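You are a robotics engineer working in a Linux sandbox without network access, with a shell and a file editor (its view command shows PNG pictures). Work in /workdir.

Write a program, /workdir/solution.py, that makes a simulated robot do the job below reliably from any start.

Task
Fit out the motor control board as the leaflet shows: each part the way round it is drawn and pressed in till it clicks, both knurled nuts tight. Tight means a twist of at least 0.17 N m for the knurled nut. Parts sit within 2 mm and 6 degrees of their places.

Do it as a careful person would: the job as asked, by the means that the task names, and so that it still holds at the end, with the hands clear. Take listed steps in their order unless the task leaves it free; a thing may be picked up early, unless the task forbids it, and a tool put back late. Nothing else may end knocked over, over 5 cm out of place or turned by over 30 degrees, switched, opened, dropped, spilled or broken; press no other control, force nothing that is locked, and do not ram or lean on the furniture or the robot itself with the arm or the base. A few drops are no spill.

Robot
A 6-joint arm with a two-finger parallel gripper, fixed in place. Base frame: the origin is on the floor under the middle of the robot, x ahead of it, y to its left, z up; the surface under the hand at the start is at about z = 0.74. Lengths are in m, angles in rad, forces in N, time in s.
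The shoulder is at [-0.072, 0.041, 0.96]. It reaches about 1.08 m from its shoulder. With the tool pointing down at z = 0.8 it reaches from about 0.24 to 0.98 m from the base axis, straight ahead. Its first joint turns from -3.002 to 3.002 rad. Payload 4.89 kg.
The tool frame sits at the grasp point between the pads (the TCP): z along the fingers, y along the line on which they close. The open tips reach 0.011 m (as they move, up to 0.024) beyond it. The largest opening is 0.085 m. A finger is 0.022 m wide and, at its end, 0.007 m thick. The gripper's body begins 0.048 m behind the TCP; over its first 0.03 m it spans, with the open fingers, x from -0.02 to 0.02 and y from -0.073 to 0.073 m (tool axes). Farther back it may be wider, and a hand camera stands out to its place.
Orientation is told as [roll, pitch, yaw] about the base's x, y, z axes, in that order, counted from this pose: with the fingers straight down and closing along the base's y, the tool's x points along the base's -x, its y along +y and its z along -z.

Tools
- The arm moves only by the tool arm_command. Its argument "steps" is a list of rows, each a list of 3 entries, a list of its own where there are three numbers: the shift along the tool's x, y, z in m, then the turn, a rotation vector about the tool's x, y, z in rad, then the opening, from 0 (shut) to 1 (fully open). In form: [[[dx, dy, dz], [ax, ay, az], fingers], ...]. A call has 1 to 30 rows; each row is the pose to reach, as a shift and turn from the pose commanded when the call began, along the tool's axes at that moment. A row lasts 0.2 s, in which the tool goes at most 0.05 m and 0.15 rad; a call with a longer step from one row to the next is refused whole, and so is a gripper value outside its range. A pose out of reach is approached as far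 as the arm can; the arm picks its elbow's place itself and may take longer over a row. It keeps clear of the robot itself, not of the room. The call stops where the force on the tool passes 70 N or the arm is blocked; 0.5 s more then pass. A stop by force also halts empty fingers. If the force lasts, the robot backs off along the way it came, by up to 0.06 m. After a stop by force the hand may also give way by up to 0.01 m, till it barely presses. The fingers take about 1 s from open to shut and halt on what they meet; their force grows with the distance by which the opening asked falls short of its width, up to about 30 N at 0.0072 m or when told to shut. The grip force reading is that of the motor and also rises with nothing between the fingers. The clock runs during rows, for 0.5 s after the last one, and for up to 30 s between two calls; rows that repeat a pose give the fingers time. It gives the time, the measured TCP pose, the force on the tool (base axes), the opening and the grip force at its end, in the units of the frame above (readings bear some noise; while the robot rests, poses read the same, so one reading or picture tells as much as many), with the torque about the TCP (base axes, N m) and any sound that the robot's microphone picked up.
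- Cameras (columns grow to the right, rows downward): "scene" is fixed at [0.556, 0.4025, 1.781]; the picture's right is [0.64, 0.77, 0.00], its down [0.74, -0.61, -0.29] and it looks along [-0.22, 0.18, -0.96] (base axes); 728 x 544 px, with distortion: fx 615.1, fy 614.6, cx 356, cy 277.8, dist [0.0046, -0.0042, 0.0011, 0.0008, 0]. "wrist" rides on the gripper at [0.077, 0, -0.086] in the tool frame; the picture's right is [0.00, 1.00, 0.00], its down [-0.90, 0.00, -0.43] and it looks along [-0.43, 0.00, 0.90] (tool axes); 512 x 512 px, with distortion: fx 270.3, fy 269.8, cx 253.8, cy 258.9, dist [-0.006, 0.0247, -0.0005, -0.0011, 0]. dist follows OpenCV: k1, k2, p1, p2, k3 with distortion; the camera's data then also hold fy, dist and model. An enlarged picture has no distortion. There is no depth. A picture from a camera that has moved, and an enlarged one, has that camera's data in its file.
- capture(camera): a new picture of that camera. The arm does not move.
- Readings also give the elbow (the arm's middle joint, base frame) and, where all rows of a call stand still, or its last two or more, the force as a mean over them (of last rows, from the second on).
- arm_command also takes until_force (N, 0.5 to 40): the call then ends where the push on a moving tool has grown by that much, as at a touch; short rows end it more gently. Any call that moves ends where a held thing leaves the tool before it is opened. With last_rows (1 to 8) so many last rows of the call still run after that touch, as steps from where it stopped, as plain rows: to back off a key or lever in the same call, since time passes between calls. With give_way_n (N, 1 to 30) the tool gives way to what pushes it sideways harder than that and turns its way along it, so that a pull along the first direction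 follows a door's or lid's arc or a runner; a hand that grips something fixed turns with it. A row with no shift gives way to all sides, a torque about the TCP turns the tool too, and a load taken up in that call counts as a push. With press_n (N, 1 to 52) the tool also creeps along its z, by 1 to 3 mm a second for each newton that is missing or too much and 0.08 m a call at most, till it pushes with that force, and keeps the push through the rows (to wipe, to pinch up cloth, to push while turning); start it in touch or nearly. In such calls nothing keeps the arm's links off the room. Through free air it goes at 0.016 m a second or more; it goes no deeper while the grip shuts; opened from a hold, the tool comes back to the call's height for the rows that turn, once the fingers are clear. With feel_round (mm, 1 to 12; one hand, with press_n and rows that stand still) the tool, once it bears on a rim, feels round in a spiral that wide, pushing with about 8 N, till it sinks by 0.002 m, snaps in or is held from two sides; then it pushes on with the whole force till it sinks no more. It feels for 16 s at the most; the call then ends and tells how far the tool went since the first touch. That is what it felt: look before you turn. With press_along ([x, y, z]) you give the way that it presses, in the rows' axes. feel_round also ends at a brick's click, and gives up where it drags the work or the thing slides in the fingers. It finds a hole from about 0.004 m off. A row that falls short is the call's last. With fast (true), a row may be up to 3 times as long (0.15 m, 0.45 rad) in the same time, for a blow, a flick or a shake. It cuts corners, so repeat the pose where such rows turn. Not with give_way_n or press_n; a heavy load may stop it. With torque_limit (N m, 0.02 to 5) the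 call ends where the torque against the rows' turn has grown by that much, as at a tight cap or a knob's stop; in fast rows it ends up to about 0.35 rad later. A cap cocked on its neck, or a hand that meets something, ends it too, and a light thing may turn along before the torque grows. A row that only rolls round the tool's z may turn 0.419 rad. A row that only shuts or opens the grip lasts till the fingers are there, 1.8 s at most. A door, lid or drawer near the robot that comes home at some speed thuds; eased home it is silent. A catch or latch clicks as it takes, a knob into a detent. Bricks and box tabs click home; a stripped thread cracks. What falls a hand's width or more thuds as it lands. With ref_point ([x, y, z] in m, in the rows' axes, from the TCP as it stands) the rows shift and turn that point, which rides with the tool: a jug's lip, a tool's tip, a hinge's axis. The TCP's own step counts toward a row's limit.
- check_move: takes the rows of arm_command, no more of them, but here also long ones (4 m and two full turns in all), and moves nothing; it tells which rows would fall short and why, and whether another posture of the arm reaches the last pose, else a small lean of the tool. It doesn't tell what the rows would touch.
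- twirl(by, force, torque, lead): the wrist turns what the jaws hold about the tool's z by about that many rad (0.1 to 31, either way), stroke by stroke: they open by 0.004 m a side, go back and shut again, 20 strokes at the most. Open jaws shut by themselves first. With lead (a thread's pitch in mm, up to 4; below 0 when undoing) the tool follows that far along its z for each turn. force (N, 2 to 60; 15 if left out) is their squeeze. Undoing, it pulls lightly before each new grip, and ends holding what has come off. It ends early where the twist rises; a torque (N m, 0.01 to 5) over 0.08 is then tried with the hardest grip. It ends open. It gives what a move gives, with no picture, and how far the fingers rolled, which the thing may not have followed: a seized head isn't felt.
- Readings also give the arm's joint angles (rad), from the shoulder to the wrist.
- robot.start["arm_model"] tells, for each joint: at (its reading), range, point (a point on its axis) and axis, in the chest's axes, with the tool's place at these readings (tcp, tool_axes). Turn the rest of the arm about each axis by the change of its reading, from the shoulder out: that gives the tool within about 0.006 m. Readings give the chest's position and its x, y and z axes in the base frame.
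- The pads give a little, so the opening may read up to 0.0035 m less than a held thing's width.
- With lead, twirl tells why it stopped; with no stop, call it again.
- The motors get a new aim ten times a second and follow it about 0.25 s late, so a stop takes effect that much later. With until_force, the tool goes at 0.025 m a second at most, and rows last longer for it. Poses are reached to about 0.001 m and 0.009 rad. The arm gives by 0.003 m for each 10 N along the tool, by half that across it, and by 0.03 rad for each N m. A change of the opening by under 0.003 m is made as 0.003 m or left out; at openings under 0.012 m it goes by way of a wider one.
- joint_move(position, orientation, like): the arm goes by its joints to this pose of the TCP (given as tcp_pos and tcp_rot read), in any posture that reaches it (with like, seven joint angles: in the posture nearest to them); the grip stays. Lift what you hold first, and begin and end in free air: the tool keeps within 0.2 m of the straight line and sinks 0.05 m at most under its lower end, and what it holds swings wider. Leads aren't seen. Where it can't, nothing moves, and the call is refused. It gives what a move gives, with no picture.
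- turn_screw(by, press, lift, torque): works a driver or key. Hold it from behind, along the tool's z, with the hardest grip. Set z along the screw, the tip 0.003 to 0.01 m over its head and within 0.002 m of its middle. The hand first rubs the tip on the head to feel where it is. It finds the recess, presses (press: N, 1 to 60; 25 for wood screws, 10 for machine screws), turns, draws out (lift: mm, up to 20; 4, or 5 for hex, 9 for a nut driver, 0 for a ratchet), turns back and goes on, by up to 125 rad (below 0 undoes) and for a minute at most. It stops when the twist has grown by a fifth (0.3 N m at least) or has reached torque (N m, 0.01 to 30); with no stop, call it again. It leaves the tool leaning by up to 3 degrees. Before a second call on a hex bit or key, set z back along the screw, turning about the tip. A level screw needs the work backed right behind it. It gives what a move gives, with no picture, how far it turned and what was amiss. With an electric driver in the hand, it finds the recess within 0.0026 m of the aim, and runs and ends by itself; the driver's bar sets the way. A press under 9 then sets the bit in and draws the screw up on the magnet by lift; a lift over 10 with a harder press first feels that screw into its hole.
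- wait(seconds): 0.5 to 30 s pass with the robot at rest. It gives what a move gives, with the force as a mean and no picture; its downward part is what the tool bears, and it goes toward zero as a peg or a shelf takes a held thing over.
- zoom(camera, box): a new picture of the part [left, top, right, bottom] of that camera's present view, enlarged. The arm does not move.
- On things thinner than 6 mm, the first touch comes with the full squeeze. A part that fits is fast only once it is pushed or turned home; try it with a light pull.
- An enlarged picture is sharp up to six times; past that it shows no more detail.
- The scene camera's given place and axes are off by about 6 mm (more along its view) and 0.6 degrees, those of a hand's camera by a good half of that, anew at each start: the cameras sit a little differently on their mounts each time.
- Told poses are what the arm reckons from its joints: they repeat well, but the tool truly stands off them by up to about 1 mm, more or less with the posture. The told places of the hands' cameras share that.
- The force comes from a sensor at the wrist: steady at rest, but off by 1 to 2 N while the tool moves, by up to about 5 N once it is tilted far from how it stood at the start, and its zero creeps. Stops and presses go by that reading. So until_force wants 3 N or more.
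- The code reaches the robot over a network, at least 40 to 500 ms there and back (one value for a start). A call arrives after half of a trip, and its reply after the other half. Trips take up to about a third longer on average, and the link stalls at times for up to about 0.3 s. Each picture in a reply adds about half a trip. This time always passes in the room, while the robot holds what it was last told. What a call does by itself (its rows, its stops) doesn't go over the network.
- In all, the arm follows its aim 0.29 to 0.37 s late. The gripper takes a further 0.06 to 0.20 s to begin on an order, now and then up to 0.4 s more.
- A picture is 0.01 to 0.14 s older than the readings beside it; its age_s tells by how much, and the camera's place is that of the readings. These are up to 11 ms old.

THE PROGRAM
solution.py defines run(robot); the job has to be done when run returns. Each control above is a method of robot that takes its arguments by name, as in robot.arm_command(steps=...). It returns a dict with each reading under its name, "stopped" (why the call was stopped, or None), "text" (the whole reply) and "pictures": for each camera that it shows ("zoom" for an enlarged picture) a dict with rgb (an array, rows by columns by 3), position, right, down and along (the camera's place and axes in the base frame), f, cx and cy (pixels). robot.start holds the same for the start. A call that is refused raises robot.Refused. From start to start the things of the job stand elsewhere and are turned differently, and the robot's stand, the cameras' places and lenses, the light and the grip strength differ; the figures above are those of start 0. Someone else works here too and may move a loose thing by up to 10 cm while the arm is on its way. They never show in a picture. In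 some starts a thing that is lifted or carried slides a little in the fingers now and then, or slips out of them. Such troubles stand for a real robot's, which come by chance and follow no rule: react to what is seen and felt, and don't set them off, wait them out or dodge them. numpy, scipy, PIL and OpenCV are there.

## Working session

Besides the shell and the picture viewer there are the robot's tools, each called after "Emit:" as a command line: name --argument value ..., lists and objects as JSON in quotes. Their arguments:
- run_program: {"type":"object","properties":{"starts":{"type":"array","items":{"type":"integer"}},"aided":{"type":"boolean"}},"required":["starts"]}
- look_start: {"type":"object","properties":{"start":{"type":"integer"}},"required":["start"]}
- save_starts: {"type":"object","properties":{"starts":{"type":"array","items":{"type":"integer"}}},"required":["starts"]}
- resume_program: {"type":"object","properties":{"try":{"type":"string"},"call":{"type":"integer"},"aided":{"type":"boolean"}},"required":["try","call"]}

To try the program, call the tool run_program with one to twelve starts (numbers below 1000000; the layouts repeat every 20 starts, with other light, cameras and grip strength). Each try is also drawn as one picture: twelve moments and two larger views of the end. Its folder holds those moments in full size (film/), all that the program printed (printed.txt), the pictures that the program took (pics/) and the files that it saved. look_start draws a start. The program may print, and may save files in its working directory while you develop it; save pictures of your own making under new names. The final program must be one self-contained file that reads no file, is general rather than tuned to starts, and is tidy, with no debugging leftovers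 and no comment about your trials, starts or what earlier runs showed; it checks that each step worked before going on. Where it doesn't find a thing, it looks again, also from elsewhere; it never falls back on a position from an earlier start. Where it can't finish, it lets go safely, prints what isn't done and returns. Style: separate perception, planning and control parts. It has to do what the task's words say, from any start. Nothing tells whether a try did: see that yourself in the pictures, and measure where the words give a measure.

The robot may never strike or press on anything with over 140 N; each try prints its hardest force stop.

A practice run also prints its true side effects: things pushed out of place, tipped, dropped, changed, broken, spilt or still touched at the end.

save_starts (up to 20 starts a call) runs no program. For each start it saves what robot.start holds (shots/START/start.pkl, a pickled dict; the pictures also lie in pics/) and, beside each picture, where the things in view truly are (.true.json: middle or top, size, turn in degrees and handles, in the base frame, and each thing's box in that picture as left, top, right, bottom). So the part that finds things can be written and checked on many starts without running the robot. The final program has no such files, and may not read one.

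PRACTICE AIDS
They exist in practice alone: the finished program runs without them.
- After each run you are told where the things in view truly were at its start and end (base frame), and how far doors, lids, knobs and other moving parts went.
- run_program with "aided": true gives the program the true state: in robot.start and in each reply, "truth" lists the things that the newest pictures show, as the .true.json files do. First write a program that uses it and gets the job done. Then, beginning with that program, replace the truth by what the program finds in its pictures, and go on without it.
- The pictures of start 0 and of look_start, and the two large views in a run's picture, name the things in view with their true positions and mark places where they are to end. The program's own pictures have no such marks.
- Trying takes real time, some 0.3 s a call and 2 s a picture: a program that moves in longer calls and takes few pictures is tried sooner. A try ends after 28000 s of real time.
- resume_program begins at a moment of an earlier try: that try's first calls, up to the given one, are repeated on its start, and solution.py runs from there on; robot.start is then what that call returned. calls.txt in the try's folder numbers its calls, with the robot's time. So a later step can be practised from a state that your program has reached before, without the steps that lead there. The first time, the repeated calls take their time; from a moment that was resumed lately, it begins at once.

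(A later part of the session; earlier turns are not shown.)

```bash
cd /workdir/dev; cat p8_survey.py pa_job.py
```

```text
class Survey:
    """Finds the fixtures and the loose parts, and keeps the world up to date."""
    ABOVE_ALL = 0.29

    def __init__(self, arm, eyes, world):
        self.arm, self.eyes, self.world = arm, eyes, world
        self.shots, self.map = [], None

    def find_fixtures(self):
        world = self.world
        self._glimpse()
        for margin in (0.15, 0.17, 0.25):
            self._fly_over(margin)
            self.eyes.gains = balance([shot.rgb for shot in self.shots])
            self._place_fixtures(BOARD, *MATS, LEAFLET)
            if len(world.fixtures) == 4 and not self._unseen(0.1).any():
                break
        if BOARD not in world.fixtures or LEAFLET not in world.fixtures:
            raise Trouble("the board and its leaflet were not found")
        self._calibrate()
        self._place_fixtures(*MATS, LEAFLET)

    def find_fixtures_again(self):
        self.world.board.doubt, self.shots = 0.0, []
        self._fly_over(0.17)
        self._place_fixtures(BOARD, *MATS)

    def _glimpse(self):
        """Finds board and mats roughly with the scene camera, swinging the arm aside if it hides them."""
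        start = self.arm.tool
        for swing in (-35, 35, -70, 70, None):
            view = self.eyes.scene()
            self.map = TableMap([view], view.on_plane(view.centre, self.world.table), 0.75, self.world.table)
            self._fit_fixtures(BOARD, *MATS)
            if BOARD in self.world.fixtures:
                return
            if swing is None:
                raise Trouble("the board was not found")
            with suppress(Trouble):
                aside = pose(p=SHOULDER_POINT) @ pose(rot(EZ * swing * DEG)) @ pose(p=-SHOULDER_POINT) @ start
                self.arm.travel(Space(self.world, headroom=self.ABOVE_ALL), aside)

    def _fit_fixtures(self, *kinds):
        world = self.world
        for kind in kinds:
            self.map.expect(world.known(*[world.fixtures.get(other) for other in kinds[kinds.index(kind):]]))
            allowed = self.map.distance(world.board.T[:3, 3]) < 0.28 if kind is LEAFLET else True
            fit = self.map.find_fixture(kind, allowed)
            if fit:
                world.fixtures[kind] = Thing(kind, fit.T, 8 * MM if kind is LEAFLET else 0.0)
        self.map.expect(world.known())

    def _place_fixtures(self, *kinds):
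        world = self.world
        self.map = TableMap([self.eyes.view(shot) for shot in self.shots], world.board.T[:3, 3], 0.72, world.table)
        self._fit_fixtures(*kinds)
        world.clutter = self.map.boxes(self.map.clutter() & ~self.map.near(self._work_things(), 0.02), 0.07)

    def _work_things(self):
        return [thing for kind, thing in self.world.fixtures.items() if kind is not LEAFLET]

    def _unseen(self, margin):
        """The cells round the work that no shot has shown from above."""
        cells = self.map.near(self._work_things(), margin) & (self.map.distance(SHOULDER_POINT) < 1.08)
        for shot in self.shots:
            view = View(shot.rgb, shot.tool @ self.eyes.mount, *shot.lens)
            cells &= ~view.shows(self.map.points, 12) | (self.map.distance(view.eye) > 0.33)
        return cells

    def _fly_over(self, margin):
        """Takes shots from high up till the table round the work is covered."""
        centres = self.map.near(self._work_things(), margin - 0.09)
        headroom = 0.1 if LEAFLET in self.world.fixtures else self.ABOVE_ALL
        for _ in range(24):
            gain = ndimage.uniform_filter(self._unseen(margin) * 1.0, int(0.32 / self.map.PITCH), mode="constant")
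            gain *= centres * (1 - 0.6 * self.map.distance(self.arm.tool[:3, 3]).clip(0, 1))
            if gain.max() < 0.008:
                return
            point = self.map.points[self.map.peaks(gain, 0, 1)[0]]
            centres &= self.map.distance(point) > 0.06
            self.shots += self.eyes.look(point, 0.21, 0.42, lean=5, headroom=headroom)

    def _calibrate(self):
        eyes, arm, world = self.eyes, self.arm, self.world
        boards = eyes.look(apply(world.board.T, 0.02 * EZ), 0.115, 0.25, 4, lean=25)
        if len(boards) < 2:
            raise Trouble("the board cannot be looked at closely")
        arm.set_gap(0.05)
        arm.rest()
        pads = [eyes.shoot(apply(arm.tool, [0, s * (arm.gap / 2 + 3 * MM), finger_tip(arm.gap) - 18 * MM]), 28 * MM)
                for s in (-1, 1)]
        eyes.mount, world.board.T = calibrate(MOUNT, world.board.T, [eyes.view(shot) for shot in boards],
                                              [eyes.view(shot) for shot in pads], arm.gap)
        world.table = world.board.T[2, 3]
        arm.set_gap(FULL_GAP)

    def find_parts(self, kinds, margins=(0.16, 0.16, 0.3)):
        """Looks for the missing parts of these kinds, each time afresh and farther out."""
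        for margin in margins:
            if not set(kinds) & set(self.world.missing()):
                return
            if not self.shots:
                self._fly_over(margin)
                self._place_fixtures()
            self.shots = []
            self._follow_hints(self.map, kinds, self.map.near(self._work_things(), margin) & ~self.map.clutter())

    def look_again(self, thing):
        """Finds anew a part that may not lie as it was thought to."""
        self.world.loose.remove(thing)
        if not self.inspect(thing.middle, [thing.kind], [thing.T]):
            self.find_near(thing.middle, thing.kind)

    def find_near(self, point, kind):
        """Looks for a part that was last at this point, from near by at first."""
        world = self.world
        for reach, distance, lean in ((0.06, 0.24, 5), (0.14, 0.32, 5), (0.14, 0.32, 22)):
            if kind not in world.missing():
                return
            reach += kind.shape.radius
            shots = self.eyes.look(np.r_[point[:2], world.table + 0.01], reach, distance, 1 if reach < 0.1 else 2, lean)
            if shots:
                table = TableMap([self.eyes.view(shot) for shot in shots], point, reach + 0.1, world.table)
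                self._follow_hints(table, [kind], table.distance(point) < reach)
        self.find_parts([kind], (0.16, 0.3))

    def _follow_hints(self, table, kinds, allowed):
        """Inspects the places where a map shows the colours of missing parts."""
        world = self.world
        table.expect(world.known())
        allowed = allowed & table.table_top()
        for kind in sorted(kinds, key=lambda kind: -kind.shape.area):
            misses = 0
            while kind in world.missing() and misses < 3:
                point = table.hint(kind, allowed)
                if point is None:
                    break
                thing = self.inspect(point, [other for other in world.missing() if (other is BRIDGE) == (kind is BRIDGE)])
                if thing is None:
                    misses += 1
                    allowed &= table.distance(point) > 0.8 * kind.shape.radius
                elif np.linalg.norm(thing.middle - point) < 10 * MM:
                    allowed &= table.distance(point) > 10 * MM
                table.expect(world.known())

    def inspect(self, point, kinds, hunches=()):
        """Looks closely at a point; the part that lies there is added to the world and returned."""
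        world, shots = self.world, []
        radius = max(kind.shape.radius for kind in kinds) + 16 * MM
        for count in (3, 2):
            shots = self.eyes.look(point, radius, 0.19 if radius < 0.05 else 0.24, count, taken=shots) + shots[:1]
            views = [self.eyes.view(shot, world.known()) for shot in shots]
            if sum(strange_area(view, point) for view in views) <= 60 * MM ** 2 * len(views):
                note("nothing at", point)
                return None
            found = identify(kinds, views, point, world.table, hunches)
            note("inspect", point, len(shots), found and (found[0].name, found[1]))
            if found:
                return world.add(found[0], found[1].T)
        return None

    def free_spots(self):
        """Points on bare table in easy reach where a part can be turned over, the handiest first."""
        table, world = self.map, self.world
        table.expect(world.known())
        bare = table.table_top() & ~table.clutter() & (table.strange() < 0.5) & ~table.near(world.fixtures.values(), 0)
        room = ndimage.distance_transform_edt(bare) * table.PITCH
        merit = 3 * np.minimum(room, 0.09) - 0.3 * table.distance(world.board.T[:3, 3])
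        merit -= np.maximum(np.abs(table.distance(SHOULDER_POINT) - 0.56) - 0.08, 0)
        cells = table.peaks(np.where(room > 0.035, merit, -np.inf), 0.055, 10)
        return [np.r_[table.points[cell][:2], world.table] for cell in cells if room[cell] > 0.035]


class Job:
    """Works through the leaflet's steps, and sets things right where a move goes wrong."""
    MOVES = 14

    def __init__(self, robot):
        self.world, self.arm = World(), Arm(robot)
        self.eyes = Eyes(robot, self.arm, self.world)
        self.survey = Survey(self.arm, self.eyes, self.world)
        self.hand = Hand(self.arm, self.eyes, self.world)
        self.fitter = Fitter(self.arm, self.eyes, self.world, self.hand)
        self.shunned = []

    def look_round(self):
        self.survey.find_fixtures()
        self.survey.find_parts(PART_KINDS, (0.16, 0.16))
        self.world.spots = self.survey.free_spots()

    def fit_parts(self):
        first = 0
        for step in STEPS:
            numbers, first = range(first, first + len(step)), first + len(step)
            for number in (*numbers, *numbers):
                self._fill(number)
            if any(number not in self.world.seated for number in numbers):
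                return

    def _fill(self, number):
        """Moves a part, time and again, till it is in the place of this number."""
        self.shunned = []
        for _ in range(self.MOVES):
            if number in self.world.seated:
                return
            try:
                self._move(number)
            except Trouble as trouble:
                note('TROUBLE', str(trouble))
                with suppress(Trouble):
                    self._recover()

    def _move(self, number):
        world, (kind, place) = self.world, PLACES[number]
        if self.hand.kind:
            self._recover()
        for thing in [thing for thing in world.loose if thing.doubt and thing.kind is kind]:
            self.survey.look_again(thing)
        if not any(thing.kind is kind for thing in world.loose):
            self.survey.find_parts([kind])
        thing, move = self._choose(kind, place)
        note('====', number, thing.kind.name, 'lean %.0f %.0f' % tuple(np.sign(a[2, 0]) * lean_of(a) / DEG for a in (thing.T @ move.hold, move.goal.T @ move.hold)), 'left', move.goal.turns_left, bool(move.goal.fixture), move.width * 1e3, move.opening * 1e3, move.cost)
        self.shunned.append(thing.T @ move.hold)
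        self.hand.take(thing, move)
        if move.goal.fixture is None:
            self.hand.set_down(move.goal)
        elif move.goal.fixture is world.board:
            world.seated[number] = self.fitter.fit(move.goal)
        else:
            world.add(kind, move.goal.fixture.T @ self.fitter.fit(move.goal))
        self.shunned.pop()

    def _choose(self, kind, place):
        """The best next move: of a part of this kind if there is one, or else of what is in its way."""
        world = self.world
        parts = [thing for thing in world.loose if thing.kind is kind]
        others = [thing for thing in world.loose if thing.kind is not kind]
        on_board = [thing for thing in others if np.all(np.abs(apply(inv(world.board.T), thing.middle)) < BOARD.shape.high)]
        beside = [thing for thing in others if any(np.linalg.norm(thing.middle - part.middle) < 0.08 for part in parts)]
        for things, way in ((parts, MovePlanner.plan), (on_board, MovePlanner.relocate),
                            (parts, MovePlanner.relocate), (beside, MovePlanner.relocate)):
            moves = [(thing, way(MovePlanner(world, thing, place, self.shunned))) for thing in things]
            moves = [(thing, move) for thing, move in moves if move]
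            if moves:
                return min(moves, key=lambda row: row[1].cost)
        for thing in parts:
            thing.doubt = 2 * MM
        raise Trouble(f"there is no way to take the {kind.name}")

    def _recover(self):
        """Gets the hand free and empty, and finds again what may have moved."""
        arm, hand, world = self.arm, self.hand, self.world
        kind, point = hand.kind, arm.tool[:3, 3]
        if kind and not hand.holding():
            hand.forget()
        self._rise()
        if world.board.doubt:
            self.survey.find_fixtures_again()
        if hand.kind:
            goal = MovePlanner(world, Thing(kind, hand.part), np.eye(4)).put_away(inv(hand.held), hand.width)
            if goal is None:
                raise Trouble("there is no free spot")
            hand.set_down(goal, blind=True)
        elif kind:
            arm.set_gap(FULL_GAP)
            self.survey.find_near(point, kind)

    def _rise(self):
        """Lifts the hand clear of the board's tallest parts."""
        arm = self.arm
        lack = self.world.table + (POST_TOP + 12) * MM - arm.boxes().at(arm.tool).lowest()
        if lack > 0:
            arm.shift(lack * EZ, 5 * MM, until_force=20)

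    def undone(self):
        return [kind.name for number, (kind, _) in enumerate(PLACES) if number not in self.world.seated]
```

```bash
cd /workdir/dev; cat p9_hand.py; cat dbg.py xa.py mk.sh
```

```text
class Hand:
    """Takes a part, watches how it sits in the jaws, and lets it go. held is its pose in the tool's frame."""

    def __init__(self, arm, eyes, world):
        self.arm, self.eyes, self.world = arm, eyes, world
        self.kind, self.held, self.width = None, None, 0.0

    @property
    def part(self):
        return self.arm.tool @ self.held

    def take(self, thing, move):
        arm, planned = self.arm, thing.T
        arm.opening = move.opening
        arm.travel(Space(self.world), shifted(planned @ move.hold, move.back * STAND_OFF))
        if abs(arm.gap - move.opening) > 1 * MM:
            arm.rest()
        try:
            for short in (10 * MM, 0):
                self._sight(thing, planned)
                self._approach(thing, move, short)
            arm.set_gap(0)
            note('gripped', arm.gap * 1e3, move.width * 1e3, str(arm.force))
            least = 0.5 * move.width if move.goal.turns_left >= AS_IT_LIES else move.width - 3.5 * MM
            if not least < arm.gap < move.width + 2.5 * MM:
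                thing.doubt = 5 * MM
                raise Trouble("the jaws did not close on the part")
        except Trouble:
            arm.set_gap(move.opening)
            arm.glide(shifted(planned @ move.hold, move.back * STAND_OFF), 8 * MM)
            raise
        off = apply(inv(thing.T @ move.hold), arm.measured()[:3, 3]) * [1, 0, 1]
        self.world.loose.remove(thing)
        self.kind, self.width = thing.kind, arm.gap
        self._hold(inv(move.hold @ pose(p=off)))
        arm.follow([shifted(arm.tool, up * EZ) for up in (*np.arange(2, 13, 2) * MM, 20 * MM, 30 * MM, LIFT, LIFT)])
        self.watch()

    def _sight(self, thing, planned):
        """Makes sure that a part lies as the move was planned for, and corrects its pose."""
        kind = thing.kind
        view = self.eyes.view(self.eyes.shoot(thing.middle, kind.shape.radius + 12 * MM), self.world.known(thing))
        fit = fit_lying(kind, thing.T, view)
        if fit is None:
            thing.doubt = 5 * MM
            raise Trouble("the part does not lie as it did")
        thing.T = pose(thing.T[:3, :3], fit.T[:3, 3]) if kind is NUT and thing.T[2, 2] > 0.995 else fit.T
        if np.linalg.norm(thing.middle - apply(planned, kind.shape.middle)) > 3 * MM or angle_between(thing.T, planned) > 7 * DEG:
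            thing.doubt = 2 * MM
            raise Trouble("the part has shifted")

    def _approach(self, thing, move, short):
        """Feels the way to just short of the hold, or to it; round a thin part the tips go right down to the ground."""
        arm, target = self.arm, thing.T @ move.hold
        ground = apply(thing.T, thing.kind.shape.corners)[:, 2].min()
        grazing = not short and abs(finger_boxes(move.width).at(target).lowest() - ground) < 1.3 * MM
        if grazing:
            target = shifted(target, 0.5 * MM * EZ)
        touched = arm.feel(shifted(target, move.back * short), 4)
        if touched and distance_between(arm.tool, target) > 2 * MM:
            thing.doubt = 2 * MM
            raise Trouble("the fingers met something")
        if grazing and not touched:
            touched = arm.feel(shifted(target, -2 * MM * EZ), 3)
            note('graze', touched, (arm.tool - target)[:3, 3])

    def _hold(self, held):
        self.held = held
        self.arm.load = Boxes.of(self.kind.shape.boxes).at(held)

    def holding(self):
        return self.kind is not None and self.arm.gap > max(0.3 * self.width, 0.3 * MM)

    def watch(self, radius=0.0):
        """Takes a picture of the held part, corrects its pose in the jaws, and returns the shot."""
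        kind = self.kind
        if not self.holding():
            raise Trouble("the part slipped from the fingers")
        shot = self.eyes.shoot(apply(self.part, kind.shape.middle * [1, 1, 0.5]), max(radius, kind.shape.radius + 15 * MM))
        fit = fit_in_jaws(kind, self.part, self.eyes.view(shot, self.world.known()), shot.tool, shot.gap)
        held = inv(shot.tool) @ fit.T
        note('watch', apply(held, kind.shape.middle) - apply(self.held, kind.shape.middle), str(rotvec(held[:3, :3] @ self.held[:3, :3].T) / DEG))
        if fit.edges < 0.6:
            raise Trouble("the part does not sit in the jaws as it should")
        self._hold(held)
        return shot

    def carry(self, T):
        self.arm.travel(Space(self.world), T @ inv(self.held))

    def forget(self):
        self.kind, self.arm.load = None, Boxes.of([])

    def let_go(self, spare, way=EZ):
        """Opens the jaws and draws the hand back; returns the pose in which the part was left."""
        arm, part = self.arm, self.arm.measured() @ self.held
        arm.set_gap(opened(self.width, spare))
        self.forget()
        arm.follow([shifted(arm.tool, way * s) for s in np.array([3, 7, 12, 20, 30, 42, 42]) * MM])
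        return part

    def set_down(self, goal, blind=False):
        """Lowers the part onto the table till it touches, and leaves it there."""
        arm, kind = self.arm, self.kind
        self.carry(shifted(goal.T, LIFT * EZ))
        if not blind:
            self.watch()
        above = shifted(goal.T, 10 * MM * EZ) @ inv(self.held)
        touched = arm.feel(above, 5)
        free = arm.rest()
        touched = touched or arm.feel(shifted(above, (-30 if blind else -13) * MM * EZ), 3)
        early = (self.part - goal.T)[2, 3]
        note('down', touched, early * 1e3, str(arm.force - free))
        if early > 6 * MM and not blind:
            self.world.spots = [spot for spot in self.world.spots if np.linalg.norm((spot - goal.T[:3, 3])[:2]) > 0.03]
            arm.shift(LIFT * EZ)
            raise Trouble("the spot is not free")
        arm.rest()
        arm.unload(free)
        self.let_go(8 * MM, unit(EZ - 0.5 * arm.tool[:3, 2]))
        thing = self.world.add(kind, goal.T)
        thing.doubt = 5 * MM * (blind or goal.turns_left >= AS_IT_LIES or abs(early) > 2 * MM)


class Fitter:
    """Puts the held part into its place on the board, or into a holder."""
    SEARCH = np.array([0, 1.3, -1.3, 2.4, -2.4]) * MM
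    HARDEST_IN_GRIP, HARDEST, LIGHTLY = 30, 45, 7
    TIGHTENING = (0.24, 0.21, 0.19)

    def __init__(self, arm, eyes, world, hand):
        self.arm, self.eyes, self.world, self.hand = arm, eyes, world, hand
        self.kind, self.fixture, self.place, self.level = None, None, None, 0.0

    @property
    def seat(self):
        return self.fixture.T @ self.place

    @property
    def entry(self):
        """How high the part stands over its seat when it begins to go in."""
        return (POST_TOP * MM - self.place[2, 3] if self.kind in (BRIDGE, NUT) else 0.0) - self.kind.shape.low[2]

    def fit(self, goal):
        """Returns the part's pose in the fixture's frame once it is home."""
        self.kind, self.fixture, self.place = self.hand.kind, goal.fixture, inv(goal.fixture.T) @ goal.T
        on_board = self.fixture is self.world.board
        self.level = self.world.table + (0 if on_board else MAT_TOP + SOCKET_HEIGHT) * MM
        self.hand.carry(shifted(self.seat, HOVER * EZ))
        if self.kind is NUT:
            self._screw_on()
        elif self.kind is BRIDGE or not on_board:
            self._stand_in()
        else:
            self._plug_in()
        return self.place

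    def _height(self):
        return (self.arm.measured() @ self.hand.held - self.seat)[2, 3]

    def _locate(self, shot):
        """Brings the fixture's pose up to date from a shot; tells whether it was seen."""
        held = [(self.kind.shape, self.hand.part)] if self.hand.kind else []
        fit = fit_fixture_closely(self.fixture, self.eyes.view(shot, self.world.known(self.fixture) + held), self.level)
        note('fixture', fit, (fit.T @ self.place - self.seat)[:3, 3])
        if fit.edges > 0.55:
            self.fixture.T = fit.T
        return fit.edges > 0.55

    def _aim(self):
        """The part's pose in its seat; where the hand has no room for that, tipped a little as a socket allows."""
        hand = self.hand
        axis, tip = self.arm.tool[:3, 1], apply(self.seat, self.kind.shape.low[2] * EZ)
        for degrees in (0, 2, -2, 4, -4, 6, -6):
            T = pose(p=tip) @ pose(rot(axis * degrees * DEG)) @ pose(p=-tip) @ self.seat
            if Space(self.world).room(T @ inv(hand.held), hand_boxes(hand.width), strain=30)[0] > -0.5 * MM:
                return T
        raise Trouble("the part sits too far askew in the jaws")

    def _line_up(self, aside):
        """Brings the part to just above its seat, by what the camera shows of both."""
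        arm, hand = self.arm, self.hand
        for tries in range(4):
            if not self._locate(hand.watch(55 * MM)) and not tries and not aside:
                self.world.board.doubt = 1 * MM
                raise Trouble(f"the {self.fixture.kind.name} does not lie as it did")
            if self.kind is NUT:
                self.place = pose(rot(EZ * yaw_of(inv(self.fixture.T) @ hand.part)), self.place[:3, 3])
            sight = unit((self.seat[:3, 3] - apply(arm.tool, MOUNT[:3, 3])) * [1, 1, 0])
            above = shifted(self._aim(), (self.entry + 3 * MM) * EZ + aside * sight)
            off = distance_between(above, hand.part) + 0.05 * angle_between(above, hand.part)
            if off > 8 * MM:
                arm.glide(shifted(above, 7 * MM * EZ) @ inv(hand.held), 10 * MM, 0)
            if arm.glide(above @ inv(hand.held), 3 * MM, settle=2, until_force=6) or off < 1.5 * MM:
                return

    def _push(self, most, height, deepest):
        """Pushes down harder and harder, yielding sideways; tells whether there was a click.

        It gives up where the part bears on a rim, sinks deeper than its seat, or takes the most force.
        """
        arm = self.arm
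        free, heard = arm.rest(), len(arm.sounds)
        arm.feel(shifted(arm.tool, (deepest - height()) * EZ), 3)
        arm.rest()
        first = height()
        for _ in range(40):
            push = arm.force - free
            note('  press', height() * 1e3, str(push), arm.sounds[-1])
            on_rim = first > self.entry - 1 * MM and push[2] > 11 and first - height() < 0.6 * MM and self.hand.kind
            if "snap" in "".join(arm.sounds[heard:]) or on_rim or push[2] > most or height() < deepest + 0.5 * MM:
                break
            arm.shift(push * [0.35, 0.35, 0] * arm.GIVE - 1.3 * MM * EZ, settle=2)
        arm.unload(free)
        return "snap" in "".join(arm.sounds[heard:])

    def _gauge(self, highest):
        """How high the camera shows the part over its seat; None if it is not seen there."""
        shot = self.eyes.shoot(apply(self.seat, self.kind.shape.middle), max(45 * MM, self.kind.shape.radius + 15 * MM))
        if self.fixture is self.world.board:
            self._locate(shot)
        fit = fit_over_seat(self.kind, self.seat, self.eyes.view(shot, self.world.known()), (0, highest / 2, highest))
        return fit and (fit.T - self.seat)[2, 3]

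    def _back_out(self):
        self.arm.shift((self.entry + 4 * MM - min(self._height(), 0)) * EZ, 3 * MM, settle=1)

    def _leave(self, height):
        """Gives up on a part that has been let go over its seat, so that it is looked for and taken anew."""
        self.world.add(self.kind, shifted(self.seat, (height or 0) * EZ)).doubt = 2 * MM
        raise Trouble(f"the {self.kind.name} is not home")

    def _plug_in(self):
        for aside in self.SEARCH:
            self._line_up(aside)
            clicked = self._push(self.HARDEST_IN_GRIP, self._height, -2.5 * MM)
            height = 0.0 if clicked else self._gauge(self.entry) if self._height() < self.entry - 1.5 * MM else None
            if height is not None and height < self.entry - 1.5 * MM:
                break
            self._back_out()
        else:
            raise Trouble("the socket was not found")
        self.hand.let_go(5 * MM)
        height = self._gauge(self.entry)
        for _ in range(2):
            if height is not None and (height > 1.2 * MM or not clicked):
                with suppress(Trouble):
                    clicked = self._press_from_above(height) or clicked
                height = self._gauge(self.entry)
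        if not clicked or (height or 0) > 1.6 * MM:
            self._leave(height)

    def _press_from_above(self, height):
        """Presses the part home with the shut finger tips."""
        arm, corners = self.arm, self.kind.shape.corners
        top = corners[corners[:, 2] > corners[:, 2].max() - 0.5 * MM]
        point = (top.min(0) + top.max(0)) / 2 * [1, 0.5, 1] + finger_tip(0) * EZ
        tools = np.array([self.seat @ pose(rot(EZ * a * DEG) @ DOWN, point) for a in (90, 270, 0, 180, 45, 135, 225, 315)])
        space, hand = Space(self.world), hand_boxes(0)
        room = np.minimum(*(space.room([shifted(tool, up * EZ) for tool in tools], hand, 4 * MM) for up in (0, 25 * MM)))
        tool = tools[room.argmax()]
        space.boxes += Thing(self.kind, shifted(self.seat, height * EZ)).boxes()
        arm.travel(space, shifted(tool, 35 * MM * EZ))
        arm.set_gap(0)
        arm.glide(shifted(tool, (height + 4 * MM) * EZ), 6 * MM, settle=0)
        clicked = self._push(self.HARDEST, lambda: (arm.measured() - tool)[2, 3], -2 * MM)
        arm.shift(40 * MM * EZ, 10 * MM)
        arm.set_gap(40 * MM)
        return clicked

    def _stand_in(self):
        for aside in self.SEARCH * (0.6 if self.kind is BRIDGE else 1):
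            self._line_up(aside)
            self._push(self.LIGHTLY, self._height, -1.5 * MM)
            if self._height() < 2.2 * MM:
                break
            self._back_out()
        else:
            raise Trouble("the part does not go in")
        self.hand.let_go(5 * MM)
        height = self._gauge(self.entry)
        if height is None or height > 1.8 * MM:
            self._leave(height)

    def _screw_on(self):
        arm = self.arm
        for aside in self.SEARCH * 0.6:
            self._line_up(aside)
            self._push(3, self._height, 0)
            if self._height() < self.entry - 3 * MM:
                break
            self._back_out()
        else:
            raise Trouble("the nut does not go onto its post")
        tight = False
        for torque in (self.TIGHTENING[0],) * 5 + self.TIGHTENING[1:]:
            text = arm.twirl(by=25, force=15, torque=torque, lead=1.0)
            note('twirl', self._height() * 1e3, text[text.find('fingers rolled'):].replace('\n', ' / ')[:300])
            tight = "rose to the torque" in text
            if tight:
                break
        self.hand.let_go(12 * MM)
        height = self._gauge(6 * MM)
        if not tight or height is None or height > 1.5 * MM:
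            self._leave(height)


import pickle, time
np.set_printoptions(precision=1, suppress=True, linewidth=200)
DBG = dict(shots=[], arm=None)
def fmt(a):
    if isinstance(a, Fit): return 'fit(s%.2f c%.2f e%.2f sh%.2f %s tilt %.0f)' % (a.score, a.colour, a.edges, a.shown, a.T[:3, 3] * 1e3, np.arccos(np.clip(a.T[2, 2], -1, 1)) / DEG)
    if isinstance(a, np.ndarray): return str(a * 1e3)
    if isinstance(a, tuple): return ' '.join(fmt(x) for x in a)
    if isinstance(a, float): return '%.2f' % a
    return str(a)
def note(*a):
    print('[p%d c%d t%.0f]' % (len(DBG['shots']), DBG.get('calls', 0), DBG['arm'].reading['clock'] if DBG['arm'] else 0), fmt(a), flush=True, file=DBG.get('notes'))
_shoot = Eyes.shoot
def shoot(self, point, radius):
    s = _shoot(self, point, radius); DBG['shots'].append(dict(tool=s.tool, lens=s.lens, gap=s.gap, point=point, radius=radius, world=dump_world(self.world))); return s
Eyes.shoot = shoot
ALLK = {k.name: k for k in [*PART_KINDS, BOARD, *MATS, LEAFLET]}
def dump_world(w):
    return dict(table=w.table, fixtures=[(t.kind.name, t.T.copy(), t.doubt) for t in w.fixtures.values()], loose=[(t.kind.name, t.T.copy(), t.doubt) for t in w.loose], seated=dict(w.seated), clutter=(w.clutter.centre, w.clutter.axes, w.clutter.half))
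def load_world(w, d):
    w.table = d['table']; w.fixtures = {ALLK[n]: Thing(ALLK[n], T, x) for n, T, x in d['fixtures']}; w.loose = [Thing(ALLK[n], T, x) for n, T, x in d['loose']]; w.seated = dict(d['seated']); w.clutter = Boxes(*d['clutter'])
class Counted:
    def __init__(s, robot): s.r = robot; s.start = robot.start; s.Refused = robot.Refused; s.log = open('texts.txt', 'w'); DBG['notes'] = open('notes.txt', 'w'); DBG['shots'] = []; DBG['calls'] = 0
    def __getattr__(s, name):
        def call(**k):
            r = getattr(s.r, name)(**k); DBG['calls'] = DBG.get('calls', 0) + 1
            if name not in ('zoom', 'capture'): s.log.write('%d %s %s rows %d | %s\n' % (DBG['calls'], name, {a: b for a, b in k.items() if a != 'steps'}, len(k.get('steps', ())), r['text'].replace('\n', ' / '))); s.log.flush()
            return r
        return call
def save_state(eyes, world):
    pickle.dump(dict(shots=DBG['shots'], mount=eyes.mount, gains=eyes.gains, world=dump_world(world), lens=eyes.lens, spots=getattr(world, 'spots', None)), open('state.pkl', 'wb'))
def run(robot):
    robot=Counted(robot); job=Job(robot); DBG['arm']=job.arm; n=restore(robot,job.eyes,job.world); w=job.world; t0=time.time()
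    L=w.loose; w.loose=[]
    for t in L: w.add(t.kind,t.T)
    job.survey.map=TableMap([job.eyes.scene()],w.board.T[:3,3],0.72,w.table); job.MOVES=8
    try:
        for num in NUMS.get(n,NUMS[None]):
            job._fill(num); save_state(job.eyes,w)
    finally: save_state(job.eyes,w); print(n,'seated',sorted(w.seated),len(DBG['shots']),int(time.time()-t0),int(time.process_time()))
#!/bin/bash
cd /workdir/dev; for f in "$@"; do cat $f.py; done > /workdir/solution.py
```

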